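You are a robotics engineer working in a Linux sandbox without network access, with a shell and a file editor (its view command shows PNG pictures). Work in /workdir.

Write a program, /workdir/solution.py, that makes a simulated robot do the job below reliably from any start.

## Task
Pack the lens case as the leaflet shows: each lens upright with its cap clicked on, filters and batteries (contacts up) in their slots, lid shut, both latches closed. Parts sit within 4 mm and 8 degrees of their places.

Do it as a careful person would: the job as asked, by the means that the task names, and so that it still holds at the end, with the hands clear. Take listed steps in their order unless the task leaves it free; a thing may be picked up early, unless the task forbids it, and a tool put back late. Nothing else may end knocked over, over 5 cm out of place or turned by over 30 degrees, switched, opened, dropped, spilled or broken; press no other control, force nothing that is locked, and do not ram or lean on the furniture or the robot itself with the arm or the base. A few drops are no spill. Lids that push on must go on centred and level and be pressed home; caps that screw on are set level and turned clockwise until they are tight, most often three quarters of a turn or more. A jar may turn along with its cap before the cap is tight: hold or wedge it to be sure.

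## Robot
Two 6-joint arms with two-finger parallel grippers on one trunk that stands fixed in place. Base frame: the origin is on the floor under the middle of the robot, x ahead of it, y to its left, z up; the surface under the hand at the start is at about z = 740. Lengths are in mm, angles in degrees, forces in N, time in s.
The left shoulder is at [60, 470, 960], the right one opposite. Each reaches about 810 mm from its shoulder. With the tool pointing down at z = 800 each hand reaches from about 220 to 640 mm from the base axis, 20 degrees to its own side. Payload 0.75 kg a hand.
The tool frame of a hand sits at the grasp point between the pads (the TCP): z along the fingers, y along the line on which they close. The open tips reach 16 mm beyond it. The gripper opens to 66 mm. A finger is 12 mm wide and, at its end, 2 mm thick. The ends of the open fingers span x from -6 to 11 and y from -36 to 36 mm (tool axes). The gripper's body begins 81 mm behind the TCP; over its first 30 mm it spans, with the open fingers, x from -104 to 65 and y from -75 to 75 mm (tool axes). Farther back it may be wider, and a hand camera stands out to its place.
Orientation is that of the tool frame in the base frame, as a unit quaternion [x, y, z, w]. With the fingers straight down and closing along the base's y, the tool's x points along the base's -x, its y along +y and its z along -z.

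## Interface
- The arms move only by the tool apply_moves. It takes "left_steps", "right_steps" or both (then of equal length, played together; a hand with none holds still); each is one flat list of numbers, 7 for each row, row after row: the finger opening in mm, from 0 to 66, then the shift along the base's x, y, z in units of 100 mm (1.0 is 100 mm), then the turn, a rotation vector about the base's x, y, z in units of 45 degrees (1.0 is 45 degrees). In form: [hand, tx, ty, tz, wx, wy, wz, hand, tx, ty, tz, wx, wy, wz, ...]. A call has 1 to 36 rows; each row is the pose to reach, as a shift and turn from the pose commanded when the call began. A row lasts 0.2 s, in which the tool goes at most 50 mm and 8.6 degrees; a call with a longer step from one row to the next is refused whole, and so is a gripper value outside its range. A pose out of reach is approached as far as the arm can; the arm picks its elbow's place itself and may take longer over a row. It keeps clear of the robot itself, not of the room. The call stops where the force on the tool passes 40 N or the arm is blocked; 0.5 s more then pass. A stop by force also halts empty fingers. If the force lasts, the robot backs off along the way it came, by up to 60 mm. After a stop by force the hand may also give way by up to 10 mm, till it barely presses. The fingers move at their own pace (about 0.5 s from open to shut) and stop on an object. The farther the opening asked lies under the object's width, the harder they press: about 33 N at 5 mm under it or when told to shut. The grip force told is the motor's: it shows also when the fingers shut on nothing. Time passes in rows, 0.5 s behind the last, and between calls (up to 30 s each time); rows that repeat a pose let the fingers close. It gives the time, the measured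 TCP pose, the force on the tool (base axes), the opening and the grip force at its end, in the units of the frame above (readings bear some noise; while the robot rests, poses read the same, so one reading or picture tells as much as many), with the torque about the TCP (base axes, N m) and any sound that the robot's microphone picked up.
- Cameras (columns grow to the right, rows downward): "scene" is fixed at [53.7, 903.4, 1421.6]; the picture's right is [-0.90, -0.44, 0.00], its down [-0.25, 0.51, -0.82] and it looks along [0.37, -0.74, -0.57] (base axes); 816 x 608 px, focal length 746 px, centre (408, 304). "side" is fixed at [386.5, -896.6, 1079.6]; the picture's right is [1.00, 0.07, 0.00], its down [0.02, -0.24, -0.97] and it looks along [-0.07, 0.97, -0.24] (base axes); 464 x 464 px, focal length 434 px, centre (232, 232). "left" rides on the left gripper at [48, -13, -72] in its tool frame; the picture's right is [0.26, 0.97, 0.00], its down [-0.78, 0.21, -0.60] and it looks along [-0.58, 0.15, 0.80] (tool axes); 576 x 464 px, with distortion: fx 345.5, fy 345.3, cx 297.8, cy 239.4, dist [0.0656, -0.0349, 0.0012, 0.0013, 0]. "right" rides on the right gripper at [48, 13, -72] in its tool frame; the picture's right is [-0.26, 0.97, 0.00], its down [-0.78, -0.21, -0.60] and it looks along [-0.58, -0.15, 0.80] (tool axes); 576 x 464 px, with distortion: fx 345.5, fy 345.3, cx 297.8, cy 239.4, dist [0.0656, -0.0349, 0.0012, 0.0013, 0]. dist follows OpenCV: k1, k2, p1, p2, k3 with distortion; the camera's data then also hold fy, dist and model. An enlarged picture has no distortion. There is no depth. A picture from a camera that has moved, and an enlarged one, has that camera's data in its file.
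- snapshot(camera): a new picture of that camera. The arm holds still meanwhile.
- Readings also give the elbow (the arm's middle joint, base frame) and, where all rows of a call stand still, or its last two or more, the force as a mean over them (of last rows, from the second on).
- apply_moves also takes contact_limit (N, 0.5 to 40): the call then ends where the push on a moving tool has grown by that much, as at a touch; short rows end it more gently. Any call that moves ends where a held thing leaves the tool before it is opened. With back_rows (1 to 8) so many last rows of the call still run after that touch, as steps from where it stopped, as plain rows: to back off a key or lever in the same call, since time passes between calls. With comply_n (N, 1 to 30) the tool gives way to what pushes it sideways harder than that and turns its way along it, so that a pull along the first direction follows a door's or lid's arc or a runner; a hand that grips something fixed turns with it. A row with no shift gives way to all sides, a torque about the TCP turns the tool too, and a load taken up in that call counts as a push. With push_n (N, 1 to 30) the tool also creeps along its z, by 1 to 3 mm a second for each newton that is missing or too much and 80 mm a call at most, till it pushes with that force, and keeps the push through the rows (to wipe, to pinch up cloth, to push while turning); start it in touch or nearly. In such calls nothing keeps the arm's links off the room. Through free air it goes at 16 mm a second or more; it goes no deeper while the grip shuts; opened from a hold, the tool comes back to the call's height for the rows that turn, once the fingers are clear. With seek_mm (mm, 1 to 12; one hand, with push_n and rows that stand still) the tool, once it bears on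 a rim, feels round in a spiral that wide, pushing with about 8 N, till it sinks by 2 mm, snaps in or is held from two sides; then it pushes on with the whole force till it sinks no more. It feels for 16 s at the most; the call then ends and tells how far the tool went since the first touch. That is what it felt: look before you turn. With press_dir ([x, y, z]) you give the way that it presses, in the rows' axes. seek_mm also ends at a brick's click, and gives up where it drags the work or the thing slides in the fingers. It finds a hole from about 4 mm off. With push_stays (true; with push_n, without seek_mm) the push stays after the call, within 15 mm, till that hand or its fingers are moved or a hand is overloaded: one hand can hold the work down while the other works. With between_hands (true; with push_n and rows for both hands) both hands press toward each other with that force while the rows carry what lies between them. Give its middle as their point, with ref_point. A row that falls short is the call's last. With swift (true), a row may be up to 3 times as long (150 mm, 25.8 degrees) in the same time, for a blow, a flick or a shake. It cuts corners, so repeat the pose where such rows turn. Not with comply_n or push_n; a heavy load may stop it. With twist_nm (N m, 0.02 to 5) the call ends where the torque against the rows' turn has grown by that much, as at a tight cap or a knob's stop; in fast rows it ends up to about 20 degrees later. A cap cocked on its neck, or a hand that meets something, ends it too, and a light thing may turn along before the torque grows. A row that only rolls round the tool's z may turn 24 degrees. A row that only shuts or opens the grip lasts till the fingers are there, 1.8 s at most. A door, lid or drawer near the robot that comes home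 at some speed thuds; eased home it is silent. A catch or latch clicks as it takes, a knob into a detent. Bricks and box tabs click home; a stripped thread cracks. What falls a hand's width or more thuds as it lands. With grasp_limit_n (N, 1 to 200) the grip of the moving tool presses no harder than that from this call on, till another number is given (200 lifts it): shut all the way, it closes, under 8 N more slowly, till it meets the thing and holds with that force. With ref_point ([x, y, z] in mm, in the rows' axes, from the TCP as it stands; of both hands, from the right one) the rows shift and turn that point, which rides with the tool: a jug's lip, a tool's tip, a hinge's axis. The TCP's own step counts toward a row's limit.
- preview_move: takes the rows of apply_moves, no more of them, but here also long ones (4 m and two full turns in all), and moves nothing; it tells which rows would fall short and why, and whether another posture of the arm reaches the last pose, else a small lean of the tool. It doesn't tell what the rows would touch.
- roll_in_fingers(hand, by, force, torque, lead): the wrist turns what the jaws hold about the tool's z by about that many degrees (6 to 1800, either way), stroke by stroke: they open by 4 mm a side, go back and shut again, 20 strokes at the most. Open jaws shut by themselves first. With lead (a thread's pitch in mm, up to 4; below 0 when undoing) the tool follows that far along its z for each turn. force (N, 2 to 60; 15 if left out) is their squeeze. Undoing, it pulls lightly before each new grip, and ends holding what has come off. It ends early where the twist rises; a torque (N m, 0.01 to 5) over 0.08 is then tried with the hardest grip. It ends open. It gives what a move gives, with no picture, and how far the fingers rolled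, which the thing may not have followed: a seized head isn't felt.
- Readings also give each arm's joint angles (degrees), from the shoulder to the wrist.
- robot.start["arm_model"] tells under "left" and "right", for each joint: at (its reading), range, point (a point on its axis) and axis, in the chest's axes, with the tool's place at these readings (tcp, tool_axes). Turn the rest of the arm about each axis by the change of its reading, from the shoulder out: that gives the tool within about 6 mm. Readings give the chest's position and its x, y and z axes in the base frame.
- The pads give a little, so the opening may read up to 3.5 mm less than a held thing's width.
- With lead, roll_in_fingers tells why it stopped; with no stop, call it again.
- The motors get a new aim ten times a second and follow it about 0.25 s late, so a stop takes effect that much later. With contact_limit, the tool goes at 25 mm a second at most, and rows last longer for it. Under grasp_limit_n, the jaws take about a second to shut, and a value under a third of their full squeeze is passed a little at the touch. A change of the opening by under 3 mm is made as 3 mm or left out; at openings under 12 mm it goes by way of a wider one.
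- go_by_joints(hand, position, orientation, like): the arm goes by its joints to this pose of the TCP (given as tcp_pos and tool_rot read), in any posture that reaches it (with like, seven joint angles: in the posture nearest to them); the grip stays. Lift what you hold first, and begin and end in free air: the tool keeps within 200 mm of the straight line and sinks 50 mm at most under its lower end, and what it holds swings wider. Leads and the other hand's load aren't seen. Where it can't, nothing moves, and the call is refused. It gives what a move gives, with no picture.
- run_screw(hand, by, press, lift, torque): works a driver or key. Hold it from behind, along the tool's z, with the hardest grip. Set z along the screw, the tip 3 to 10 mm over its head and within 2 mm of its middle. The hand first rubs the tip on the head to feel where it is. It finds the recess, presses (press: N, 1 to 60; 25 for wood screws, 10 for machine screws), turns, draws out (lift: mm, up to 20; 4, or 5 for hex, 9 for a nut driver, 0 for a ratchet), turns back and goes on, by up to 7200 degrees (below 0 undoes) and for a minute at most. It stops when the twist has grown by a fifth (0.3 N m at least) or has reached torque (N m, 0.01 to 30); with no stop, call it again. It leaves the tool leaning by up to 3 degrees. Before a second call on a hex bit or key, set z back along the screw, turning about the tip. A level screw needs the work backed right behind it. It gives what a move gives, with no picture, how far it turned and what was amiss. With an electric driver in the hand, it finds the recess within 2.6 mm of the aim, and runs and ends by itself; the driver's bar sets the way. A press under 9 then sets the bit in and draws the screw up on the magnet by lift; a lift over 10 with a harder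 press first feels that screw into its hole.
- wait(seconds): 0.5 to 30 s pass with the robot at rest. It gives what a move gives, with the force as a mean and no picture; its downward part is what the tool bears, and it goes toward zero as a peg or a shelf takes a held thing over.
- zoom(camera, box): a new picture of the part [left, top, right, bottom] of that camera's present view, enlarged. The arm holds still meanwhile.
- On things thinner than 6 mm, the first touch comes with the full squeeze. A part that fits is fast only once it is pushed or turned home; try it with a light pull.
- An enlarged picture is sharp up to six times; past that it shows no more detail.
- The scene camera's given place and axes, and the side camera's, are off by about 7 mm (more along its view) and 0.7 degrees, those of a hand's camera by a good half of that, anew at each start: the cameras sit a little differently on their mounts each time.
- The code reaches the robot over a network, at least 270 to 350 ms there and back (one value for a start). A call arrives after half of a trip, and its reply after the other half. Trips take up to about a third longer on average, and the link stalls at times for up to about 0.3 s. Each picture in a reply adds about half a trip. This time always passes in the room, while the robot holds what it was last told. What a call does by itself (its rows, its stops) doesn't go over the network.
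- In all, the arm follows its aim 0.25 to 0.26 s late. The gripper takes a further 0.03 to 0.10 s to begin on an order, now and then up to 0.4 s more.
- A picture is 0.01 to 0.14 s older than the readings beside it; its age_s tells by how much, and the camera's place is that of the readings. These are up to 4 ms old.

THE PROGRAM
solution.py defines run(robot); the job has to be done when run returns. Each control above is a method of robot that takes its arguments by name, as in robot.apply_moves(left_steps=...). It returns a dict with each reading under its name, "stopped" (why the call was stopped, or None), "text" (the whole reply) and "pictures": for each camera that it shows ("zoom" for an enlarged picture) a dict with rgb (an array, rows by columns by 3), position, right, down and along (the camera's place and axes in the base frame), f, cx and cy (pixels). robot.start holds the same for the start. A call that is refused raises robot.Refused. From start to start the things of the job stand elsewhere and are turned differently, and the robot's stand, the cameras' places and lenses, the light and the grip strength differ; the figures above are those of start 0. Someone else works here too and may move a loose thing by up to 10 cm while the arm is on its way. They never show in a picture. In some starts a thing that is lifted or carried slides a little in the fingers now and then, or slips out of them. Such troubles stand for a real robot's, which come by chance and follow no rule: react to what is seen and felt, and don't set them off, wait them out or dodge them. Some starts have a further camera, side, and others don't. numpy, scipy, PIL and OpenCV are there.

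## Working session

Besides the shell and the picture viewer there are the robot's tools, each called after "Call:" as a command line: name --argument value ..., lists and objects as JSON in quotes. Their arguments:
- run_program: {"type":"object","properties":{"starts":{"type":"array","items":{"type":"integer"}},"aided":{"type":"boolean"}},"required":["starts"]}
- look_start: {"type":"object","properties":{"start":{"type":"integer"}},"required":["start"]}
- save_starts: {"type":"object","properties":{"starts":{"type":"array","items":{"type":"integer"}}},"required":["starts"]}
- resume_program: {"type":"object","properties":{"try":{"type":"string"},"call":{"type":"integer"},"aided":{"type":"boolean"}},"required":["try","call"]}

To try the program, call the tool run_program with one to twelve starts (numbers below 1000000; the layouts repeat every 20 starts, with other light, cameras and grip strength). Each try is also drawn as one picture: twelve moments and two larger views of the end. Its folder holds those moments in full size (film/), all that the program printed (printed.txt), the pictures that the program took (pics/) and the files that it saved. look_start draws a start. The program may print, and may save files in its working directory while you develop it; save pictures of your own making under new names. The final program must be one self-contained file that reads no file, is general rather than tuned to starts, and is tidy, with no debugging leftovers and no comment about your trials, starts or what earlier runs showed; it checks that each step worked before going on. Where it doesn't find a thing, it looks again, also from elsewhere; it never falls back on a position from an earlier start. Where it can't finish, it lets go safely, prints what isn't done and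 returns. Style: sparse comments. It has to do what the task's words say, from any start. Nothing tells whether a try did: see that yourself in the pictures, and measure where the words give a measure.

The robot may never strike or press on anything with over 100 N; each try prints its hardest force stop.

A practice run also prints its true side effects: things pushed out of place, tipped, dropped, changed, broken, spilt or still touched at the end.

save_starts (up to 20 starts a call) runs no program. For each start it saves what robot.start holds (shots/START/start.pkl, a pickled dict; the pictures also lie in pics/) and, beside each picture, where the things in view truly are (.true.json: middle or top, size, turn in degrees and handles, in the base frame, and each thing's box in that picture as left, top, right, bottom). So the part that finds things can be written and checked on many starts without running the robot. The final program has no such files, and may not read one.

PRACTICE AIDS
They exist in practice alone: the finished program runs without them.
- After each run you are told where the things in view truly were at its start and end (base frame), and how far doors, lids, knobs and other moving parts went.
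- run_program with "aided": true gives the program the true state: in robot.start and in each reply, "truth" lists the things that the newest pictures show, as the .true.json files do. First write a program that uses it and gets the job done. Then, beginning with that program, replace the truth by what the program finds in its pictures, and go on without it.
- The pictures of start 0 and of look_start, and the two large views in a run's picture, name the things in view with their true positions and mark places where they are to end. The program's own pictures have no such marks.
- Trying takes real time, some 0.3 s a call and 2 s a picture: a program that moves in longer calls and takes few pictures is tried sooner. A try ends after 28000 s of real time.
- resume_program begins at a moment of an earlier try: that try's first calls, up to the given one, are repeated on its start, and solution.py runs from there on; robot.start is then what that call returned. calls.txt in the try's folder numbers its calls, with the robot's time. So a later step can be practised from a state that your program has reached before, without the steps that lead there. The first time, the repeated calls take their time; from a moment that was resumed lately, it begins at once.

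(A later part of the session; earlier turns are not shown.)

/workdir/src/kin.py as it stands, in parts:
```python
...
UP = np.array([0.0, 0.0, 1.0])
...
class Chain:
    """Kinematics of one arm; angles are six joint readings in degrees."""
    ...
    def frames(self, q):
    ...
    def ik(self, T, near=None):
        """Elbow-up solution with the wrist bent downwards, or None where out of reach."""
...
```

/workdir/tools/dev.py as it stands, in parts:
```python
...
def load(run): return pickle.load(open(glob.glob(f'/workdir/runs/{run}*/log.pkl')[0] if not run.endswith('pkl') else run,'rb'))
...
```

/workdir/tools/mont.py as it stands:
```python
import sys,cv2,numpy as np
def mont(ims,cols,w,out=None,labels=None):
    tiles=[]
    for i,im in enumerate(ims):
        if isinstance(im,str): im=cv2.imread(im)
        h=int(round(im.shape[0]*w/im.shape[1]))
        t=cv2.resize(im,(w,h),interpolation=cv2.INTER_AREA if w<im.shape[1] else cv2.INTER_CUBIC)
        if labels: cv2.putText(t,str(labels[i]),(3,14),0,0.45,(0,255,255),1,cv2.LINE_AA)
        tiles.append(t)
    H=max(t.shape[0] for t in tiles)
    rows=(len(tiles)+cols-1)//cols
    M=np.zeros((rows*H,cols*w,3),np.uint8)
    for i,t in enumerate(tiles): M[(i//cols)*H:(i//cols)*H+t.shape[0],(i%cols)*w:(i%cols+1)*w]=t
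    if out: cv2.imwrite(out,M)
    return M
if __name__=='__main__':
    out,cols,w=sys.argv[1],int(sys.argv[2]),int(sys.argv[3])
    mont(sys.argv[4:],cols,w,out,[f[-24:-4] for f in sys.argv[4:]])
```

```bash
cd /workdir; cat src/kin.py src/view.py src/edges.py
```

```text
import numpy as np
from scipy.spatial.transform import Rotation

UP = np.array([0.0, 0.0, 1.0])


def unit(v):
    v = np.asarray(v, float)
    return v / (np.linalg.norm(v, axis=-1, keepdims=True) + 1e-12)


def rot(v):
    """Rotation matrix of a rotation vector in radians."""
    x, y, z = v
    a = (x * x + y * y + z * z) ** 0.5
    K = np.array([[0, -z, y], [z, 0, -x], [-y, x, 0]], float)
    if a < 1e-9:
        return np.eye(3) + K
    return np.eye(3) + np.sin(a) / a * K + (1 - np.cos(a)) / (a * a) * K @ K


def rotvec(R):
    return Rotation.from_matrix(R).as_rotvec()


def rx(deg):
    return rot((np.radians(deg), 0, 0))


def ry(deg):
    return rot((0, np.radians(deg), 0))


def rz(deg):
    return rot((0, 0, np.radians(deg)))


def pose(R=None, p=(0, 0, 0)):
    T = np.eye(4)
    if R is not None:
        T[:3, :3] = R
    T[:3, 3] = p
    return T


def inv(T):
    return pose(T[:3, :3].T, -T[:3, :3].T @ T[:3, 3])


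def carry(T, pts):
    return np.asarray(pts) @ T[:3, :3].T + T[:3, 3]


def shifted(T, d):
    return pose(T[:3, :3], T[:3, 3] + d)


def angle_between(A, B):
    return float(np.degrees(np.arccos(np.clip((np.trace(A[:3, :3].T @ B[:3, :3]) - 1) / 2, -1, 1))))


def tool_rot(heading, tilt, spin=0.0):
    """Fingers lean by tilt towards heading; with spin 0 the camera is on that far side."""
    return rz(heading) @ ry(-tilt) @ np.diag([1.0, -1.0, -1.0]) @ rz(spin)


class Chain:
    """Kinematics of one arm; angles are six joint readings in degrees."""
    ORDER = [0, 1, 3, 4, 5, 6]

    def __init__(self, model, chest):
        P = np.array(model["point"])[self.ORDER]
        A = unit(np.array(model["axis"])[self.ORDER])
        at = np.array(model["at"])[self.ORDER]
        self.range = np.array(model["range"])[self.ORDER]
        self.shoulder = P[1] + chest
        tcp, tool_z = np.array(model["tcp"]), np.array(model["tool_axes"])[2]
        upper, fore = P[2] - P[1], P[4] - P[2]
        self.upper, self.fore = np.linalg.norm(upper), np.linalg.norm(fore)
        self.hand = np.linalg.norm(tcp - P[4])
        self.crank = np.degrees(np.arccos(upper[2] / self.upper)) * np.sign(np.cross(UP, upper) @ A[1]) - at[1]
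        self.sign = np.array([np.sign(A[0, 2]), 1, 1, np.sign(A[3] @ fore), 1, np.sign(A[5] @ tool_z)])

    def frames(self, q):
        a = np.asarray(q) * self.sign
        R0 = rz(a[0])
        elbow = self.shoulder + R0 @ ry(a[1] + self.crank)[:, 2] * self.upper
        R2 = R0 @ ry(a[1] + a[2])
        wrist = elbow + R2[:, 2] * self.fore
        R3 = R2 @ rz(a[3])
        R5 = R3 @ ry(a[4]) @ rz(a[5])
        axes = np.array([UP, R0[:, 1], R0[:, 1], R2[:, 2], R3[:, 1], R5[:, 2]]) * self.sign[:, None]
        points = np.array([self.shoulder, self.shoulder, elbow, wrist, wrist, wrist])
        return pose(R5, wrist + R5[:, 2] * self.hand), axes, points

    def fk(self, q):
        return self.frames(q)[0]

    def ik(self, T, near=None):
        """Elbow-up solution with the wrist bent downwards, or None where out of reach."""
        w = T[:3, 3] - T[:3, 2] * self.hand - self.shoulder
        d = np.linalg.norm(w)
        if not 60 < d < self.upper + self.fore - 0.5:
            return None
        yaw = np.degrees(np.arctan2(w[1], w[0]))
        line = np.degrees(np.arccos(w[2] / d))
        up = line - np.degrees(np.arccos((self.upper ** 2 + d * d - self.fore ** 2) / (2 * self.upper * d)))
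        fo = line + np.degrees(np.arccos((self.fore ** 2 + d * d - self.upper ** 2) / (2 * self.fore * d)))
        M = (rz(yaw) @ ry(fo)).T @ T[:3, :3]
        a = np.array([yaw, up - self.crank, fo - up + self.crank, np.degrees(np.arctan2(M[1, 2], M[0, 2])),
                      np.degrees(np.arccos(np.clip(M[2, 2], -1, 1))), np.degrees(np.arctan2(M[2, 1], -M[2, 0]))])
        q = a * self.sign
        if near is not None:
            q[[3, 5]] += 360 * np.round((near[[3, 5]] - q[[3, 5]]) / 360)
        return q

    def slack(self, q):
        """Degrees left to the nearest joint limit."""
        return float(np.min(np.minimum(q - self.range[:, 0], self.range[:, 1] - q)))
import cv2
import numpy as np
from kin import *


class View:
    """One picture with its lens model; T is the camera's pose in the world."""

    def __init__(self, pic):
        self.rgb = np.ascontiguousarray(pic["rgb"])
        self.h, self.w = self.rgb.shape[:2]
        self.f = np.array([pic["f"], pic.get("fy", pic["f"])])
        self.c = np.array([pic["cx"], pic["cy"]]) - 0.5
        self.dist = np.array(pic.get("dist", np.zeros(5)), float)
        axes = np.array([pic["right"], pic["down"], pic["along"]]).T
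        self.read = pose(Rotation.from_matrix(axes).as_matrix(), pic["position"])
        self.T = self.read.copy()
        self.img = cv2.GaussianBlur(self.rgb.astype(np.float32), (0, 0), 0.7)

    def pixels(self, P):
        """Camera-frame points to pixels; points far outside the lens's cone land far outside the picture."""
        z = np.maximum(P[..., 2], 1.0)
        x, y = P[..., 0] / z, P[..., 1] / z
        k1, k2, p1, p2, k3 = self.dist
        r2 = np.minimum(x * x + y * y, 2.0)
        g = 1 + r2 * (k1 + r2 * (k2 + r2 * k3))
        xc, yc = np.clip(x, -2, 2), np.clip(y, -2, 2)
        u = x * g + 2 * p1 * xc * yc + p2 * (r2 + 2 * xc * xc)
        v = y * g + p1 * (r2 + 2 * yc * yc) + 2 * p2 * xc * yc
        return np.stack([u, v], -1) * self.f + self.c

    def project(self, pts, T=None):
        T = self.T if T is None else T
        return self.pixels((np.asarray(pts, float) - T[:3, 3]) @ T[:3, :3])

    def rays(self, px):
        """Camera-frame directions (z = 1) of pixels."""
        px = np.asarray(px, float)
        K = np.array([[self.f[0], 0, self.c[0]], [0, self.f[1], self.c[1]], [0, 0, 1]])
        n = cv2.undistortPoints(px.reshape(-1, 1, 2), K, self.dist).reshape(px.shape)
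        return np.concatenate([n, np.ones(px.shape[:-1] + (1,))], -1)

    def on_plane(self, px, z):
        d = self.rays(px) @ self.T[:3, :3].T
        return self.T[:3, 3] + d * ((z - self.T[2, 3]) / np.minimum(d[..., 2], -1e-3))[..., None]

    def inside(self, px, margin=2):
        return (px[..., 0] > margin) & (px[..., 0] < self.w - 1 - margin) & \
               (px[..., 1] > margin) & (px[..., 1] < self.h - 1 - margin)


def sample(img, px, nearest=False):
    flat = np.clip(px, -9, 9000).astype(np.float32).reshape(-1, 2)
    n = len(flat)
    padded = np.zeros((n // 512 * 512 + 512, 2), np.float32)
    padded[:n] = flat
    out = cv2.remap(img, padded.reshape(-1, 512, 2), None, cv2.INTER_NEAREST if nearest else cv2.INTER_LINEAR,
                    borderMode=cv2.BORDER_REPLICATE)
    return out.reshape((-1,) + img.shape[2:])[:n].reshape(px.shape[:-1] + img.shape[2:])
import cv2
import numpy as np
from view import *

GREY = np.ones(3) / 3 ** 0.5


class Outline:
    """Points on edges: place, tangent, outward direction, colour step (inside minus outside; zero for any)."""

    def __init__(self, P, D, out, colour=(0, 0, 0), ridge=False, weight=1.0):
        self.P = np.asarray(P, float).reshape(-1, 3)
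        n = len(self.P)
        self.D, self.out, self.colour = (np.broadcast_to(unit(a), (n, 3)) for a in (D, out, colour))
        self.ridge = np.broadcast_to(ridge, n)
        self.weight = np.broadcast_to(np.asarray(weight, float), n)

    def parts(self):
        return self.P, self.D, self.out, self.colour, self.ridge, self.weight

    def __getitem__(self, keep):
        return Outline(*(a[keep] for a in self.parts()))

    def moved(self, T):
        R = T[:3, :3].T
        return Outline(carry(T, self.P), self.D @ R, self.out @ R, self.colour, self.ridge, self.weight)


def join(outlines):
    return Outline(*(np.concatenate(a) for a in zip(*(o.parts() for o in outlines))))


def segment(a, b, out, step, trim=0.0, **kw):
    a, b = np.asarray(a, float), np.asarray(b, float)
    length = np.linalg.norm(b - a)
    n = max(2, int(round((length - 2 * trim) / step)))
    s = (trim + (np.arange(n) + 0.5) / n * (length - 2 * trim)) / length
    return Outline(a + s[:, None] * (b - a), b - a, out, **kw)


def rectangle(centre, u, v, step, trim=0.8, **kw):
    c, u, v = (np.asarray(a, float) for a in (centre, u, v))
    return join([segment(c + a - b, c + a + b, a, step, trim, **kw) for a, b in ((u, v), (-u, v), (v, u), (-v, u))])


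def circle(centre, r, n=48, **kw):
    a = (np.arange(n) + 0.5) * 2 * np.pi / n
    out = np.stack([np.cos(a), np.sin(a), 0 * a], 1)
    return Outline(np.asarray(centre) + r * out, np.cross(UP, out), out, **kw)


class Matches:
    """Edges of a picture found across an outline, up to three for each point."""

    def __init__(self, view, outline, reach, hidden=None, floor=0.035):
        px = view.project(outline.P)
        keep = view.inside(px, 3) & ((outline.P - view.T[:3, 3]) @ view.T[:3, 2] > 15)
        if hidden is not None:
            keep &= sample(hidden, px, True) == 0
        self.view, self.index = view, np.flatnonzero(keep)
        o, self.px = outline[keep], px[keep]
        self.P, self.weight = o.P, o.weight
        along = unit(view.project(o.P + 0.2 * o.D) - self.px)
        n = np.stack([-along[:, 1], along[:, 0]], 1)
        self.n = n * np.where(np.sum(n * (view.project(o.P + 0.2 * o.out) - self.px), 1) < 0, -1, 1)[:, None]
        reach = int(np.ceil(reach))
        steps = np.arange(-reach - 3, reach + 4)
        line = self.px[:, None] + steps[:, None] * self.n[:, None]
        profile = sum(sample(view.img, line + k * along[:, None]) for k in (-1.5, 0, 1.5)) / 3
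        slope = (profile[:, 1:-3] - profile[:, 3:-1]) / 2
        bend = (2 * profile[:, 2:-2] - profile[:, :-4] - profile[:, 4:]) / 3
        change = np.where(o.ridge[:, None, None], bend, slope)
        signed = np.einsum("nkc,nc->nk", change, o.colour)
        response = np.where(o.colour.any(1)[:, None], signed, np.linalg.norm(change, axis=2))
        a, b, c = response[:, :-2], response[:, 1:-1], response[:, 2:]
        strength = b / (profile[:, 3:-3].mean(2) + 25)
        good = (b > a) & (b >= c) & (strength > floor) & view.inside(line[:, 3:-3], 1)
        if hidden is not None:
            good &= sample(hidden, line[:, 3:-3], True) == 0
        strength = np.where(good, strength, 0)
        strength[strength < 0.25 * strength.max(1, initial=0)[:, None]] = 0
        offset = steps[3:-3] + np.clip(0.5 * (a - c) / np.minimum(a - 2 * b + c, -1e-6), -0.5, 0.5)
        best = np.argsort(-strength, 1)[:, :3]
        self.strength = np.take_along_axis(strength, best, 1)
        self.offset = np.where(self.strength > 0, np.take_along_axis(offset, best, 1), 1e3)
        self.clarity = np.minimum(1, self.strength / (3 * floor))

    def residuals(self, P, T):
        """Pixels to the nearest found edge, its clarity, and how the pixels change as the points move."""
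        Q = (P - T[:3, 3]) @ T[:3, :3]
        gaps = self.offset - np.sum((self.view.pixels(Q) - self.px) * self.n, 1)[:, None]
        pick = np.argmin(np.abs(gaps), 1)
        rows = np.arange(len(pick))
        g = self.n * self.view.f / np.maximum(Q[:, 2:], 1)
        g = np.column_stack([g, -np.sum(g * Q[:, :2], 1) / np.maximum(Q[:, 2], 1)])
        return gaps[rows, pick], self.clarity[rows, pick] * self.weight, g @ T[:3, :3].T


def tukey(r, scale):
    return np.maximum(0, 1 - (r / scale) ** 2) ** 2


def nudged(T, x):
    """Shift by x[:3] mm and turn about the frame's own origin by x[3:] degrees, in world axes."""
    return pose(rot(np.radians(x[3:])) @ T[:3, :3], T[:3, 3] + x[:3])


def difference(T, T0):
    return np.concatenate([T[:3, 3] - T0[:3, 3], np.degrees(rotvec(T[:3, :3] @ T0[:3, :3].T))])


def fit_camera(matches, T, prior, prior_info, scales):
    """Camera pose that lays the matched outlines on their edges, with its information matrix and score."""
    matches = matches if isinstance(matches, list) else [matches]
    P = np.concatenate([m.P for m in matches])

    def residuals():
        return (np.concatenate(a) for a in zip(*(m.residuals(m.P, T) for m in matches)))

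    for scale in scales:
        r, w, g = residuals()
        J = -np.column_stack([g, np.radians(np.cross(P - T[:3, 3], g))])
        w = w * tukey(r, scale) / max(1.0, scale / 2) ** 2
        info = (J.T * w) @ J
        T = nudged(T, np.linalg.solve(info + prior_info, (J.T * w) @ r - prior_info @ difference(T, prior)))
    r, w, _ = residuals()
    return T, info, float(np.sum(w * tukey(r, 2.0)))
```

```bash
cd /workdir; cat src/kit.py src/gripper.py src/calib.py exp/basic.py exp/e2.py tools/build.py tools/dev.py
```

```text
import cv2
import numpy as np
from edges import *

# The world frame is the kit's: its origin lies on the mat under the middle of the case, x points to the hinge.
X, Y = np.eye(3)[:2]
TABLE, FOAM, RIM = -11.0, 40.0, 45.0
CASE = np.array([90.0, 145.0])
MAT = np.array([[-123.3, -397.9], [163.3, 397.9]])
HINGE = np.array([92.0, 0.0, RIM])
LATCH_PIVOTS = [np.array([-98.0, y, 23.0]) for y in (85.0, -85.0)]
LENS_HOLES = {"green": (103.0, 23.0), "blue": (41.0, 25.5), "yellow": (-27.0, 28.0), "red": (-101.0, 30.5)}
FILTER_SLOTS = {"amber": 112.0, "blue": 70.0, "grey": 28.0}
BATTERY_SLOTS = (-40.0, -100.0)
LENS_ROW, TAG_ROW, SLOT_ROW = 28.0, 71.0, -50.0
TINT = {"green": (-1, 1, -1), "blue": (-1, 0, 2), "yellow": (2, 1, -1), "red": (2, -1, -1), "amber": (2, 0.5, -1),
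        "grey": (1, 1, 1)}


class Solid:
    """A box or an upright cylinder, by the pose of its middle and its half sizes."""

    def __init__(self, T, half, round_=False):
        self.T, self.half, self.round = T, np.asarray(half, float), round_

    def distance(self, pts):
        p = np.abs((pts - self.T[:3, 3]) @ self.T[:3, :3])
        if self.round:
            d = np.stack([np.hypot(p[..., 0], p[..., 1]) - self.half[0], p[..., 2] - self.half[2]], -1)
        else:
            d = p - self.half
        return np.linalg.norm(np.maximum(d, 0), axis=-1) + np.minimum(d.max(-1), 0)

    def points(self, step=25.0):
        """Points on the solid's edges and sides."""
        axes = [np.linspace(-h, h, int(np.ceil(2 * h / step)) + 1) for h in self.half]
        if self.round:
            P = np.concatenate([circle((0, 0, z), self.half[0], 20).P for z in axes[2]])
        else:
            P = np.stack(np.meshgrid(*axes), -1).reshape(-1, 3)
            P = P[np.any(np.abs(P) > self.half - 1e-6, 1)]
        return carry(self.T, P)


def block(low, high):
    low, high = np.asarray(low, float), np.asarray(high, float)
    return Solid(pose(None, (low + high) / 2), (high - low) / 2)


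def lid_pose(angle):
    return pose(ry(angle), HINGE)


def lid_solid(angle):
    return Solid(lid_pose(angle) @ pose(None, (-92, 0, 23)), (90, 145, 23))


CASE_SOLID = block((-90, -145, 0), (90, 145, RIM))


def hull_mask(view, clouds, grow=0):
    """Pixels covered by the convex hulls of clouds of world points."""
    mask = np.zeros((view.h, view.w), np.uint8)
    for pts in clouds:
        Q = (pts - view.T[:3, 3]) @ view.T[:3, :3]
        Q = Q[Q[:, 2] > 4]
        if len(Q) > 2:
            cv2.fillConvexPoly(mask, cv2.convexHull(np.round(view.pixels(Q)).astype(np.int32)), 1)
    return cv2.dilate(mask, np.ones((2 * grow + 1,) * 2, np.uint8)) if grow else mask


def kit_outlines():
    holes, marks, mat = [], [], []
    for colour, (y, r) in LENS_HOLES.items():
        holes.append(circle((LENS_ROW, y, FOAM), r, 44, colour=-GREY))
        marks.append(rectangle((TAG_ROW, y, FOAM + 0.1), 5.05 * X, 12.05 * Y, 2.5, colour=TINT[colour]))
    for colour, y in FILTER_SLOTS.items():
        holes.append(rectangle((SLOT_ROW, y, FOAM), 25.9 * X, 4.5 * Y, 4, colour=-GREY))
        marks.append(rectangle((SLOT_ROW, y - 14, FOAM + 0.1), 13.05 * X, 5.05 * Y, 2.5, colour=TINT[colour]))
    for y in BATTERY_SLOTS:
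        holes.append(rectangle((SLOT_ROW, y, FOAM), 20 * X, 11.5 * Y, 4, colour=-GREY))
    rim = rectangle((0, 0, 44.4), 86.3 * X, 141.3 * Y, 5, 14, colour=np.negative(TINT["yellow"]), weight=0.4)
    for x in np.linspace(-108.1, 148.1, 14):
        mat.append(segment((x, -377.9, 0), (x, 377.9, 0), X, 9, colour=GREY, ridge=True, weight=0.6))
    for y in np.linspace(-377.9, 377.9, 39):
        mat.append(segment((-108.1, y, 0), (148.1, y, 0), Y, 9, colour=GREY, ridge=True, weight=0.6))
    middle, half = MAT.mean(0), (MAT[1] - MAT[0]) / 2
    mat.append(rectangle((*middle, 0), half[0] * X, half[1] * Y, 6, 3, colour=(-1, 0.6, 1), weight=0.5))
    return join(holes), join(marks + [rim]), join(mat)


HOLES, MARKS, MAT_LINES = kit_outlines()


def kit_outline(view, case_open=True):
    """The edges of the case and the mat that can show from this camera's place."""
    to_camera = view.T[:3, 3] - HOLES.P
    holes = HOLES[np.sum(to_camera * HOLES.out, 1) < -0.08 * to_camera[:, 2]]
    mat = MAT_LINES[sample(hull_mask(view, [CASE_SOLID.points()], 4), view.project(MAT_LINES.P), True) == 0]
    return join([holes, MARKS, mat]) if case_open else mat


def track(view, prior, cov, hidden, case_open=True):
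    """Finds the camera's pose near prior from the kit's edges; gives their information matrix and score."""
    view.T = prior
    prior_info = np.linalg.inv(cov)
    outline = kit_outline(view, case_open)
    draws = np.random.default_rng(0).multivariate_normal(np.zeros(6), cov, 60)
    probe = view.on_plane(view.c + np.array([[0, 0], [-150, -120], [150, -120]]), 0)
    spread = np.sqrt(np.mean([(view.project(probe, nudged(prior, d)) - view.project(probe)) ** 2 for d in draws[:20]]))
    outline = outline[view.inside(view.project(outline.P), -5 * spread)]
    best = (-np.inf, prior, np.zeros((6, 6)), 0.0)
    for k in range(int(np.clip((spread / 2) ** 2, 1, 60))):
        view.T = nudged(prior, draws[k] * (k > 0))
        reach = min(12, 4 + 2.5 * spread)
        m = Matches(view, outline[::2], reach, hidden)
        view.T = fit_camera(m, view.T, prior, prior_info, np.geomspace(reach, 3, 6))[0]
        m = Matches(view, outline, 4, hidden)
        T, info, score = fit_camera(m, view.T, prior, prior_info, [3, 2, 1.5, 1.5])
        d = difference(T, prior)
        if score - d @ prior_info @ d / 2 > best[0]:
            best = (score - d @ prior_info @ d / 2, T, info, score)
    view.T = best[1]
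    return best[2], best[3]


def tint_masks(rgb, white=(1, 1, 1)):
    """Pixels of the four strong colours that mark lenses, caps and holes."""
    hsv = cv2.cvtColor(cv2.GaussianBlur(rgb.astype(np.float32), (0, 0), 1) / np.float32(white) / 255, cv2.COLOR_RGB2HSV)
    hue, sat, lit = hsv[..., 0], hsv[..., 1], hsv[..., 2] > 0.1
    return {"green": lit & (hue > 80) & (hue < 165) & (sat > 0.27), "blue": lit & (hue > 200) & (hue < 250) & (sat > 0.27),
            "yellow": lit & (hue > 26) & (hue < 60) & (sat > 0.55), "red": lit & ((hue < 13) | (hue > 340)) & (sat > 0.55)}


def find_kit(view, height):
    """The kit's pose in the frame of view.T from the row of four colour tags, or None."""
    spots = {}
    for colour, mask in tint_masks(view.rgb).items():
        _, _, stats, middles = cv2.connectedComponentsWithStats(mask.astype(np.uint8))
        P = view.on_plane(middles, height + FOAM)
        area = stats[:, 4] * (np.linalg.norm(P - view.T[:3, 3], axis=1) / view.f[0]) ** 2
        spots[colour] = P[(area > 100) & (area < 600)] @ np.array([1, 1j, 0])
    tags = {colour: TAG_ROW + 1j * y for colour, (y, _) in LENS_HOLES.items()}
    best = (2.0, None)
    for a, b in (("green", "red"), ("green", "yellow"), ("blue", "red")):
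        for pa in spots[a]:
            for pb in spots[b]:
                k = (pb - pa) / (tags[b] - tags[a])
                origin = pa - k * tags[a]
                misses = [np.abs(spots[c] - origin - k * tags[c]).min(initial=99) for c in tags]
                score = sum(max(0, 1 - miss / 8) for miss in misses)
                if 0.8 < abs(k) < 1.25 and score > best[0]:
                    best = (score, (k, origin))
    if best[1] is None:
        return None
    k, origin = best[1]
    eye = view.T[:3, 3]
    on_foam = eye + (np.array([origin.real, origin.imag, height + FOAM]) - eye) / abs(k)
    return pose(rz(np.degrees(np.angle(k))), on_foam - FOAM * UP)
import numpy as np
from kit import *

OPEN = 66.0
TIP = np.array([3.9, 0.0, 16.0])


def finger_outline(width):
    parts = []
    for s in (-1, 1):
        y = s * (width / 2 - 0.13)
        back, front = np.array([-0.98, y, 16]), np.array([8.84, y, 16])
        outer = front + (0, s * 2.13, 0)
        parts += [segment(back, back + 56 * np.array([-0.36, s * 0.1, -1]), (-1, -s, 0), 2.5, 1.5, colour=-GREY),
                  segment(outer, outer + 31 * np.array([0.2, s * 0.44, -1]), (1, s * 0.3, 0.5), 2, 1.5, colour=-GREY),
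                  segment(back, front, (0, -s, 0.3), 1, 1, colour=-GREY)]
    return join(parts)


def finger_section(width, side, z):
    """Corners of a finger's cross-section at tool height z."""
    d = 16 - z
    y = width / 2 - 0.13
    return np.array([[x, side * (y + t), z] for x in (-1 - 0.36 * d, 8.9 + 0.2 * d) for t in (0.1 * d, min(2.2 + 0.44 * d, 30))])


def finger_hulls(width):
    hulls = []
    for s in (-1, 1):
        hulls.append(np.concatenate([finger_section(width, s, z) for z in (16, -45, -66)]))
        shoulder = [(20, -40), (28.5, -53), (29.5, -58), (27, -63), (19, -68), (17, -80), (-20, -68)]
        hulls.append(np.array([[x, s * (width / 2 + t), z] for x, z in shoulder for t in (5.5, 18, 31)]))
    return hulls


def hand_points(width):
    """Points on the fingers, then on the rail, the wrist, the bracket and the camera."""
    pts = []
    for s in (-1, 1):
        for z in (16, 11, 5, -2, -10, -20, -31, -43, -55, -67):
            c = finger_section(width, s, z)
            pts += [c, (c[:2] + c[2:]) / 2]
    return np.concatenate(pts + [BODY])


BODY = np.concatenate([block(*b).points(26) for b in (
    ((-22, -76, -112), (24, 76, -81)), ((-36, -28, -215), (26, 28, -112)), ((-106, -23, -150), (-40, 23, -104)),
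    ((-132, -23, -145), (-92, 23, -97)), ((32, -26, -98), (66, 26, -66)))])


def fit_mount(views, given, start=None):
    """The camera's pose on the gripper, from the fingers' edges in (view, opening) pairs."""
    info = np.diag([1 / 16] * 3 + [1 / 0.09] * 3)
    rng = np.random.default_rng(0)
    starts = [start] if start is not None else [given @ pose(None, rng.normal(size=3) * (3, 3, 5)) for _ in range(24)]
    best = (-1, given)
    for M in starts:
        for reach, scales in ((16, [16, 12, 8, 6, 4]), (4, [4, 3, 2, 2]))[start is not None:]:
            matches = []
            for view, width in views:
                keep, view.T = view.T, M
                matches.append(Matches(view, finger_outline(width), reach))
                view.T = keep
            M, _, score = fit_camera(matches, M, given, info, scales)
        if score > best[0]:
            best = (score, M)
    return best[1], best[0] / len(views)
import numpy as np
from gripper import *


class Calibration:
    """What the pictures tell of one arm's true pose: its stand, its joints' offsets and its camera's mount."""
    SPREAD = np.array([12, 12, 8, 0.3, 0.3, 3.0] + [1.0, 1.2, 1.2, 2.0, 2.0, 2.0] + [1.2] * 3 + [0.25] * 3)
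    WOBBLE = np.diag([0.5, 0.5, 0.5, 0.14, 0.14, 0.1]) ** 2

    def __init__(self, chain, mount):
        self.chain, self.mount = chain, mount
        self.restart(np.eye(4))

    def restart(self, stand):
        self.stand, self.x, self.cov = stand, np.zeros(18), np.diag(self.SPREAD ** 2)
        self.seen, self.fix = [], None

    def base(self):
        return nudged(self.stand, self.x[:6])

    def seat(self):
        return self.mount @ pose(rot(np.radians(self.x[15:])), self.x[12:15])

    def camera(self, q):
        """The camera's pose at readings q, and its derivatives by the unknowns."""
        B = self.base()
        T, axes, points = self.chain.frames(q + self.x[6:12])
        C = B @ T @ self.seat()
        turns = np.concatenate([np.eye(3), axes @ B[:3, :3].T, C[:3, :3].T])
        about = np.concatenate([[B[:3, 3]] * 3, carry(B, points), [C[:3, 3]] * 3])
        J = np.zeros((6, 18))
        J[:3, :3], J[:3, 12:15] = np.eye(3), C[:3, :3]
        J[:, np.r_[3:12, 15:18]] = np.column_stack([np.radians(np.cross(turns, C[:3, 3] - about)), turns]).T
        return C, J

    def expect(self, q):
        C, J = self.camera(q)
        return C, J @ self.cov @ J.T + 2 * self.WOBBLE

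    def learn(self, q, C, info):
        self.seen = self.seen[-70:] + [(q, C, info - info @ np.linalg.solve(info + np.linalg.inv(self.WOBBLE), info))]
        for _ in range(2):
            H, b = np.diag(self.SPREAD ** -2), -self.x / self.SPREAD ** 2
            for q_seen, C_seen, W in self.seen:
                model, J = self.camera(q_seen)
                r = difference(C_seen, model)
                W = W / (1 + r @ W @ r / 30)
                H, b = H + J.T @ W @ J, b + J.T @ W @ r
            self.cov = np.linalg.inv(H)
            self.x = self.x + self.cov @ b
        self.fix = None
        tool = self.tool(q)
        self.fix = (tool, difference(C @ inv(self.mount), tool))

    def local(self, T):
        """What the last picture showed beyond the model; it fades with the distance from there."""
        if self.fix is None:
            return np.zeros(6)
        at, fix = self.fix
        return fix * np.exp(-np.sum((T[:3, 3] - at[:3, 3]) ** 2) / 120 ** 2 - angle_between(T, at) ** 2 / 30 ** 2)

    def tool(self, q):
        T = self.base() @ self.chain.fk(q + self.x[6:12]) @ self.seat() @ inv(self.mount)
        return nudged(T, self.local(T))

    def joints(self, T, near=None):
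        T = nudged(T, -self.local(T))
        q = self.chain.ik(inv(self.base()) @ T @ self.mount @ inv(self.seat()), near)
        return None if q is None else q - self.x[6:12]
import pickle, time
import numpy as np
from kin import *
LOG=[]
class B:
    def __init__(s,robot,side):
        s.r=robot;s.side=side;s.ch=Chain(robot.start['arm_model'][side],np.array(robot.start['chest position']))
        s.grip=66;s.take(robot.start);s.cmd=s.T.copy()
    def take(s,r):
        s.last=r
        s.T=pose(Rotation.from_quat(r[s.side+'_tool_rot']).as_matrix(),r[s.side+'_tcp_pos'])
        s.q=np.array(r[s.side+'_joint angles'])[Chain.ORDER]
        s.F=np.array(r.get(s.side+'_mean force',r[s.side+'_force']));s.w=r[s.side+'_grip_width']
    def note(s,kind,r,**kw):
        LOG.append(dict(kind=kind,side=s.side,cmd=s.cmd.copy(),T=s.T.copy(),q=s.q.copy(),F=s.F,w=s.w,t=s.last['time_s'],M=s.last[s.side+'_moment'],stopped=r.get('stopped'),truth=r.get('truth'),**kw))
    def jump(s,T):
        q=s.ch.ik(T); like=np.zeros(7); like[Chain.ORDER]=q
        r=s.r.go_by_joints(hand=s.side,position=T[:3,3].tolist(),orientation=Rotation.from_matrix(T[:3,:3]).as_quat().tolist(),like=like.tolist())
        s.cmd=T.copy();s.take(r);s.note('jump',r);return r
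    def rows(s,Ts,grip=None,**kw):
        if grip is not None: s.grip=grip
        rows=[]
        for T in Ts: rows+=[float(s.grip)]+((T[:3,3]-s.cmd[:3,3])/100).tolist()+(rotvec(T[:3,:3]@s.cmd[:3,:3].T)/(np.pi/4)).tolist()
        t0=time.time()
        r=s.r.apply_moves(**{s.side+'_steps':rows},**kw)
        s.cmd=Ts[-1].copy();s.take(r);s.note('move',r,n=len(Ts),real=time.time()-t0)
        extra=[l for l in r['text'].split('\n') if not l.startswith(('left','right','chest','time_s','truth'))]
        if r['stopped'] or extra: print('   !!',r['stopped'],extra)
        return r
    def line(s,T,step=30,deg=7,grip=None,hold=0,**kw):
        d=T[:3,3]-s.cmd[:3,3];w=rotvec(T[:3,:3]@s.cmd[:3,:3].T)
        n=int(max(1,np.ceil(np.linalg.norm(d)/step),np.ceil(np.degrees(np.linalg.norm(w))/deg)))
        Ts=[pose(rot(w*k/n)@s.cmd[:3,:3],s.cmd[:3,3]+d*k/n) for k in range(1,n+1)]+[T]*hold
        for i in range(0,len(Ts),36):
            r=s.rows(Ts[i:i+36],grip,**kw)
            if r['stopped']: break
        return r
    def snap(s,box=None,cam=None):
        cam=cam or s.side
        r=s.r.zoom(camera=cam,box=box) if box else s.r.snapshot(camera=cam)
        p=r['pictures']['zoom' if box else cam]
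        s.note('pic',r,pic=p,cam=cam,box=box);return p
def dump(): pickle.dump(LOG,open('log.pkl','wb'))
from basic import *
def run(robot):
    L,R=B(robot,'left'),B(robot,'right')
    def P(x,y,z,h,t,s=0): return pose(tool_rot(h,t,s),(x,y,z))
    rng=np.random.default_rng(1)
    try:
        for a,s in ((L,1),(R,-1)):
            a.jump(P(480,s*330,1150,-10*s,70,180))
            for g in (66,50,35,20,8):
                a.rows([a.cmd]*3,g);a.snap()
        for a,s in ((L,1),(R,-1)):
            a.grip=66
            a.jump(P(380,s*250,1000,10*s,30))
            a.line(P(400,s*30+20,900,-20*s,25))
            q0=a.ch.ik(a.cmd)
            for k in range(36):
                q=q0+rng.uniform(-1,1,6)*np.array([1,2,2,1.5,1.5,2])*(1 if k%3 else 0.4)
                a.rows([a.ch.fk(q)]*(1 if k<24 else 3))
                if k%9==0:
                    a.snap()
                    for _ in range(2): r=robot.wait(seconds=1.0);a.take(r);a.note('wait',r)
                    a.snap()
            for k in range(8): a.line(shifted(a.cmd,(0,0,-4)))
            a.line(P(380,s*250,1000,10*s,30))
    finally: dump()
"""build.py file1 file2 ... -> solution.py (concatenation, local imports dropped)"""
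import sys,re,os
local={f[:-3] for d in ('src','exp') for f in os.listdir(d) if f.endswith('.py')}
imports=[];body=[]
for f in sys.argv[1:]:
    out=[]
    for l in open(f).read().split('\n'):
        m=re.match(r'(from (\S+) import|import (\S+))',l)
        if m:
            if (m.group(2) or m.group(3)) not in local and l not in imports: imports.append(l)
            continue
        out.append(l)
    body.append('\n'.join(out).strip('\n'))
head=open('src/head.txt').read() if os.path.exists('src/head.txt') else ''
imports.sort(key=lambda l:(l.startswith('from'),l))
open('solution.py','w').write(head+'\n'.join(imports)+'\n\n'+'\n\n\n'.join(body)+'\n')
compile(open('solution.py').read(),'solution.py','exec')
import sys,pickle,glob,json,os
sys.path[:0]=['/workdir/src','/workdir/tools','/workdir/exp']
import numpy as np,cv2
np.set_printoptions(precision=2,suppress=True,linewidth=170)
from kin import *
from view import *
from mont import mont
def load(run): return pickle.load(open(glob.glob(f'/workdir/runs/{run}*/log.pkl')[0] if not run.endswith('pkl') else run,'rb'))
def ortho(v,x0,x1,y0,y1,z,s=3):
    xs=np.arange(x1,x0,-1/s);ys=np.arange(y1,y0,-1/s)
    P=np.stack(np.broadcast_arrays(xs[:,None],ys[None,:],z),-1)
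    px=v.project(P); im=sample(v.rgb,px); im[~v.inside(px,0)]=0
    return im[...,::-1].copy()
def gridlines(im,x0,x1,y0,y1,s,step=50):
    for x in range(int(np.ceil(x0/step))*step,int(x1),step):
        r=int((x1-x)*s); cv2.line(im,(0,r),(im.shape[1],r),(0,255,0),1); cv2.putText(im,str(x),(0,r-2),0,0.4,(0,255,255))
    for y in range(int(np.ceil(y0/step))*step,int(y1),step):
        c=int((y1-y)*s); cv2.line(im,(c,0),(c,im.shape[0]),(0,255,0),1); cv2.putText(im,str(y),(c+2,10),0,0.4,(0,255,255))
    return im
```

View /workdir/start0/pics/000_scene.png

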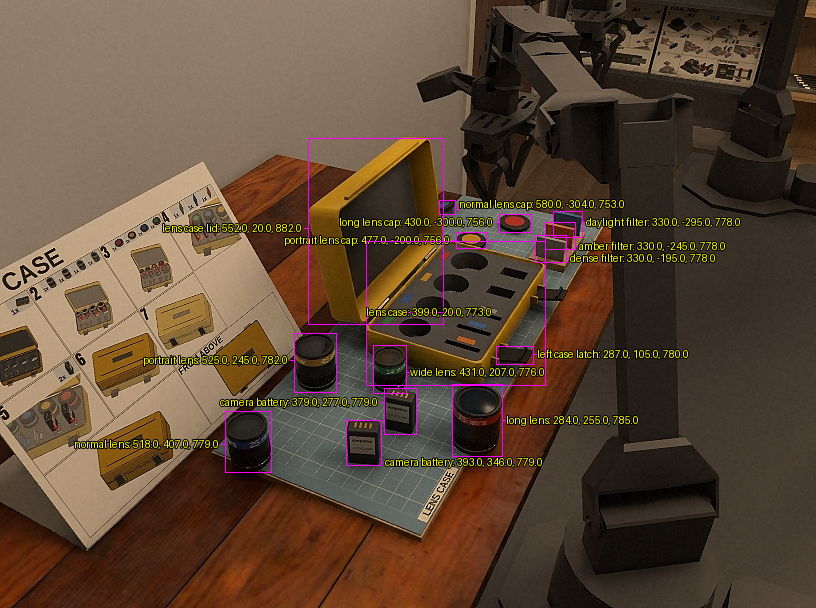

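```bash
cd /workdir; cat tools/layouts2.py; python3 tools/layouts2.py; ls shots/0 shots/0/pics runs runs/004_start0
```

```text
import pickle,json,glob,numpy as np
for s in range(20):
    d=pickle.load(open(f'shots/{s}/start.pkl','rb'))
    T={}
    for f in glob.glob(f'shots/{s}/pics/*.true.json'):
        for t in json.load(open(f))['things']:
            T[(t['name'],tuple(t['centre']))]=t
    case=([t for t in T.values() if t['name']=='lens case']+[dict(centre=0,yaw=0)])[0]
    print('==',s,''.join(c[0:2] for c in d['pictures']),'case',case['centre'],case['yaw'],'sc',d['pictures']['scene']['position'], d['pictures']['scene']['f'],d['pictures']['left']['f'],d['arm_model']['left']['point'][1])
    o=[]
    for k in sorted(T):
        t=T[k]
        if 'size' in t and t['name']!='lens case':
            n=t['name'].replace('camera battery','B').replace(' lens cap','C').replace(' lens','L').replace(' filter','F').replace('portrait','p').replace('normal','n').replace('wide','w').replace('long','l').replace('amber','a').replace('daylight','b').replace('dense','g')
            o.append(f"{n}({t['centre'][0]:.0f},{t['centre'][1]:.0f}"+(f",z{t['centre'][2]:.0f} y{t['yaw']:.0f} T{t['tilt']})" if t['tilt'] else (f" y{t['yaw']:.0f})" if n=='B' else ')')))
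    print('   ',' '.join(o))
== 0 scrilesi case [399.0, 20.0, 773.0] -90.0 sc [  53.7  903.4 1421.6] 745.8 345.5 [60.0, 470.0, 0.0]
    aF(330,-245) B(379,277 y100) B(393,346 y111) bF(330,-295) gF(330,-195) lL(284,255) lC(430,-300) nL(518,407) nC(580,-304,z753 y-13 T24) pL(525,245) pC(477,-200) wL(431,207) wC(341,-344)
== 1 scrilesi case [399.0, 20.0, 773.0] -90.0 sc [ 865.9 -254.3 1766.1] 630.3 345.5 [60.0, 470.0, 0.0]
    aF(330,-245) B(302,378 y167) B(316,294 y-25) bF(330,-295) gF(330,-195) lL(437,335) lC(477,-267) nL(541,480,z764 y-6 T90) nC(411,-182) pL(557,290) pC(539,-163) wL(426,212) wC(430,-378)
== 2 scrilesi case [399.0, 20.0, 773.0] -90.0 sc [ 320.3  945.8 1468.8] 721.8 345.5 [60.0, 470.0, 0.0]
    aF(330,-245) B(331,317 y-132) B(502,371 y161) bF(330,-295) gF(330,-195) lL(425,345) lC(444,-327) nL(313,399) nC(407,-189) pL(416,224) pC(573,-190,z756 y158 T31) wL(293,234) wC(544,-366)
== 3 scrilesi case [399.0, 20.0, 773.0] -90.0 sc [-184.3  755.7 1427.2] 643.8 345.5 [60.0, 470.0, 0.0]
    aF(330,-245) B(293,380 y167) B(373,259 y0) bF(330,-295) gF(330,-195) lL(442,393) lC(504,-300) nL(528,388) nC(442,-175) pL(504,213) pC(525,-205) wL(425,245) wC(347,-372)
== 4 scrilesi case [399.0, 20.0, 773.0] -90.0 sc [  70.1  857.1 1514. ] 754.1 345.5 [60.0, 470.0, 0.0]
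    aF(330,-245) B(237,270,z750 y16 T90) B(506,297 y93) bF(330,-295) gF(330,-195) lL(425,345) lC(420,-351) nL(308,412) nC(531,-366) pL(525,245) pC(558,-202) wL(559,367) wC(525,-300)
== 5 scrilesi case [399.0, 20.0, 773.0] -90.0 sc [ 154.5  850.1 1553.3] 767.3 345.5 [60.0, 470.0, 0.0]
    aF(330,-245) B(297,269 y70) B(300,373 y-141) bF(330,-295) gF(330,-195) lL(419,329) lC(477,-305) nL(501,473,z764 y1 T89) nC(445,-169) pL(545,272) pC(577,-313,z754 y-158 T25) wL(552,341) wC(339,-348)
== 6 scrilesi case [399.0, 70.0, 773.0] -90.0 sc [ 157.1  843.9 1610.9] 710.7 345.5 [60.0, 470.0, 0.0]
    aF(330,-195) B(228,363,z759 y-110 T90) B(313,430 y-92) bF(330,-245) gF(330,-145) lL(495,436) lC(422,-257) nL(452,289) nC(322,-317) pL(555,313) pC(488,-136) wL(367,296) wC(555,-220)
== 7 scrilesi case [449.0, 70.0, 773.0] -90.0 sc [  40.4  960.4 1440.4] 757.3 345.5 [60.0, 470.0, 0.0]
    aF(380,-195) B(349,361 y159) B(411,390 y-18) bF(380,-245) gF(380,-145) lL(516,384) lC(491,-271) nL(431,527,z764 y2 T89) nC(469,-128) pL(600,328) pC(562,-131) wL(357,518,z762 y3 T89) wC(624,-228,z755 y136 T38)
== 8 scrilesi case 0 0 sc [-237.8  505.6 1596.5] 648.2 345.5 [60.0, 470.0, 0.0]
    aF(330,-245) B(285,283 y-90) B(287,329 y123) bF(330,-295) gF(330,-195) lL(359,314) lC(444,-315) nL(514,398) nC(445,-188) pL(511,213) pC(548,-239) wL(310,476,z762 y177 T90) wC(583,-341,z752 y-87 T23)
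== 9 scrilesi case [399.0, 20.0, 773.0] -90.0 sc [-290.3  602.3 1448.3] 650.2 345.5 [60.0, 470.0, 0.0]
    aF(330,-245) B(363,259 y134) B(492,371 y42) bF(330,-295) gF(330,-195) lL(398,340) lC(378,-342) nL(561,358) nC(436,-176) pL(535,275) pC(537,-157) wL(425,245) wC(506,-364)
== 10 scrilesi case [399.0, 20.0, 773.0] -90.0 sc [  103.5 -1875.3  2004. ] 835.2 345.5 [60.0, 470.0, 0.0]
    aF(330,-245) B(295,330 y57) B(360,293 y101) bF(330,-295) gF(330,-195) lL(418,364) lC(446,-283) nL(508,391) nC(562,-371) pL(542,238) pC(525,-205) wL(358,208) wC(417,-204)
== 11 scrilesi case [399.0, 20.0, 773.0] -90.0 sc [  89.7  913.2 1455.7] 835.2 345.5 [60.0, 470.0, 0.0]
    aF(330,-245) B(234,241,z750 y-63 T90) B(445,396 y166) bF(330,-295) gF(330,-195) lL(453,325) lC(445,-331) nL(356,440,z774 y-153 T19) nC(393,-196) pL(543,401) pC(561,-160) wL(362,204) wC(471,-193)
== 12 scrilesi case [399.0, 20.0, 773.0] -90.0 sc [ 838.5 -328.1 1720.1] 632.2 345.5 [60.0, 470.0, 0.0]
    aF(330,-245) B(313,386 y-32) B(351,286 y-126) bF(330,-295) gF(330,-195) lL(453,354) lC(468,-357) nL(544,357) nC(459,-177) pL(525,245) pC(562,-193) wL(426,217) wC(550,-319)
== 13 scrilesi case 0 0 sc [ 636.3  950.9 1965.7] 733.2 345.5 [60.0, 470.0, 0.0]
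    aF(330,-245) B(329,302 y-139) B(419,271 y-99) bF(330,-295) gF(330,-195) lL(405,347) lC(409,-277) nL(525,345) nC(352,-364) pL(490,249) pC(494,-199) wL(485,471,z762 y-175 T90) wC(540,-347)
== 14 scrilesi case [399.0, 20.0, 773.0] -90.0 sc [ 206.8  873.3 1544.2] 757.6 345.5 [60.0, 470.0, 0.0]
    aF(330,-245) B(291,286 y-72) B(344,257 y-85) bF(330,-295) gF(330,-195) lL(394,348) lC(485,-341) nL(531,406) nC(430,-205) pL(549,264) pC(581,-255,z753 y-61 T20) wL(435,219) wC(288,-372)
== 15 scrilesi case [399.0, 20.0, 773.0] -90.0 sc [ 170.5  904.6 1469.4] 835.2 345.5 [60.0, 470.0, 0.0]
    aF(330,-245) B(319,391 y-113) B(330,255 y-90) bF(330,-295) gF(330,-195) lL(394,337) lC(430,-300) nL(547,402) nC(568,-324) pL(552,219) pC(546,-188) wL(429,411) wC(462,-378)
== 16 scrilesi case [399.0, 20.0, 773.0] -90.0 sc [ 143.3  838.7 1611.3] 713.2 345.5 [60.0, 470.0, 0.0]
    aF(330,-245) B(316,303 y88) B(344,395 y83) bF(330,-295) gF(330,-195) lL(479,372) lC(371,-346) nL(494,234) nC(411,-189) pL(406,220) pC(568,-201) wL(231,202,z762 y97 T90) wC(567,-322)
== 17 scrilesi case 0 0 sc [ 155.7  857.4 1503.8] 779.9 345.5 [60.0, 470.0, 0.0]
    aF(330,-245) B(341,372 y22) B(368,285 y50) bF(330,-295) gF(330,-195) lL(447,334) lC(449,-279) nL(543,316) nC(527,-374) pL(261,312,z777 y5 T19) pC(467,-182) wL(472,441,z770 y27 T19) wC(559,-283)
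== 18 scrilesi case 0 0 sc [-660.2 -882.2 1961.1] 835.2 345.5 [60.0, 470.0, 0.0]
    aF(330,-195) B(288,427 y146) B(413,344 y-84) bF(330,-245) gF(330,-145) lL(358,438) lC(452,-246) nL(559,467) nC(475,-123) pL(525,295) pC(560,-167) wL(395,262) wC(567,-315)
== 19 scrilesi case 0 0 sc [ 199.4  950.9 1477.8] 755.6 345.5 [60.0, 470.0, 0.0]
    aF(330,-245) B(333,286 y-50) B(441,282 y-10) bF(330,-295) gF(330,-195) lL(410,391) lC(451,-318) nL(515,343) nC(467,-200) pL(514,260) pC(561,-169) wL(498,409) wC(296,-368)
runs:
002_start7
003_start0
004_start0
004_start3
005_start0
005_start3

runs/004_start0:
calls.txt
film
film.png
log.pkl
pics
printed.txt
solution.py

shots/0:
pics
start.pkl

shots/0/pics:
000_left.json
000_left.png
000_left.true.json
000_right.json
000_right.png
000_right.true.json
000_scene.json
000_scene.png
000_scene.true.json
000_side.json
000_side.png
000_side.true.json
```

```bash
cd /workdir; cat > tmp/stiff.py <<'E'
exec(open('tools/dev.py').read())
for run,s in (('005_start0',0),('005_start3',3)):
    L=load(run);st=pickle.load(open(f'shots/{s}/start.pkl','rb'))
    for side in ('left','right'):
        ch=Chain(st['arm_model'][side],np.array(st['chest position']))
        E=[];Tq=[];G=[];S=[];prev=None
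        for e in L:
            if e['side']!=side or e['kind'] not in('move','wait','jump'): continue
            qc=ch.ik(e['cmd'],e['q']);T,ax,pt=ch.frames(e['q'])
            tau=np.array([ax[j]@(np.cross((T[:3,3]-pt[j])/1000,e['F'])+np.array(e['M'])) for j in range(6)])
            w=pt[3];el=pt[2];sh=pt[0]
            ms=[(.8,(sh+el)/2,2),(.85,(el+w)/2,3),(.95,w+70*T[:3,2]-10*T[:3,0],6)]
            g=np.array([sum(m*9.81*ax[j]@np.cross((p-pt[j])/1000,-UP) for m,p,n in ms if j<n) for j in range(6)])
            E.append(e['q']-qc);Tq.append(tau);G.append(g)
        E,Tq,G=map(np.array,(E,Tq,G))
        print(run,side,len(E))
        for j in range(6):
            A=np.column_stack([Tq[:,j],G[:,j],np.ones(len(E))])
            c=np.linalg.lstsq(A,E[:,j],rcond=None)[0]
            print('  J',j,'deg/Nm, sag, c',c.round(3),'res',(E[:,j]-A@c).std().round(3),'sd',E[:,j].std().round(2),'tau sd',Tq[:,j].std().round(2))
E
python3 tmp/stiff.py
```

```text
005_start0 left 61
  J 0 deg/Nm, sag, c [0.25 0.   0.03] res 0.194 sd 0.21 tau sd 0.34
  J 1 deg/Nm, sag, c [0.38 0.03 0.7 ] res 0.475 sd 0.59 tau sd 0.93
  J 2 deg/Nm, sag, c [0.26 0.12 0.19] res 0.314 sd 0.47 tau sd 1.39
  J 3 deg/Nm, sag, c [ 0.31  3.51 -0.41] res 0.35 sd 0.36 tau sd 0.15
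  J 4 deg/Nm, sag, c [ 0.04  0.49 -0.05] res 0.232 sd 0.24 tau sd 0.83
  J 5 deg/Nm, sag, c [ 3.77 -8.97  0.1 ] res 0.388 sd 0.45 tau sd 0.06
005_start0 right 61
  J 0 deg/Nm, sag, c [0.12 0.   0.09] res 0.256 sd 0.26 tau sd 0.38
  J 1 deg/Nm, sag, c [0.28 0.05 0.7 ] res 0.504 sd 0.58 tau sd 0.98
  J 2 deg/Nm, sag, c [ 0.28  0.32 -0.82] res 0.367 sd 0.57 tau sd 1.58
  J 3 deg/Nm, sag, c [-0.08 -2.64  0.28] res 0.26 sd 0.27 tau sd 0.16
  J 4 deg/Nm, sag, c [0.   0.47 0.05] res 0.285 sd 0.29 tau sd 0.98
  J 5 deg/Nm, sag, c [  4.86 -45.6    0.14] res 0.258 sd 0.4 tau sd 0.06
005_start3 left 61
  J 0 deg/Nm, sag, c [0.4  0.   0.03] res 0.26 sd 0.3 tau sd 0.37
  J 1 deg/Nm, sag, c [0.49 0.05 0.6 ] res 0.401 sd 0.6 tau sd 0.9
  J 2 deg/Nm, sag, c [0.25 0.06 0.34] res 0.277 sd 0.42 tau sd 1.27
  J 3 deg/Nm, sag, c [-0.06  1.32 -0.11] res 0.227 sd 0.23 tau sd 0.14
  J 4 deg/Nm, sag, c [ 0.07  1.42 -0.2 ] res 0.253 sd 0.28 tau sd 0.78
  J 5 deg/Nm, sag, c [ 2.79 37.23  0.  ] res 0.269 sd 0.33 tau sd 0.06
005_start3 right 61
  J 0 deg/Nm, sag, c [0.17 0.   0.13] res 0.218 sd 0.23 tau sd 0.38
  J 1 deg/Nm, sag, c [0.26 0.05 0.65] res 0.532 sd 0.59 tau sd 0.95
  J 2 deg/Nm, sag, c [ 0.29  0.18 -0.19] res 0.322 sd 0.55 tau sd 1.55
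  J 3 deg/Nm, sag, c [ 0.37  0.87 -0.11] res 0.251 sd 0.26 tau sd 0.17
  J 4 deg/Nm, sag, c [-0.03  0.62  0.05] res 0.257 sd 0.26 tau sd 0.97
  J 5 deg/Nm, sag, c [ 3.65 -1.72  0.15] res 0.267 sd 0.37 tau sd 0.07
```

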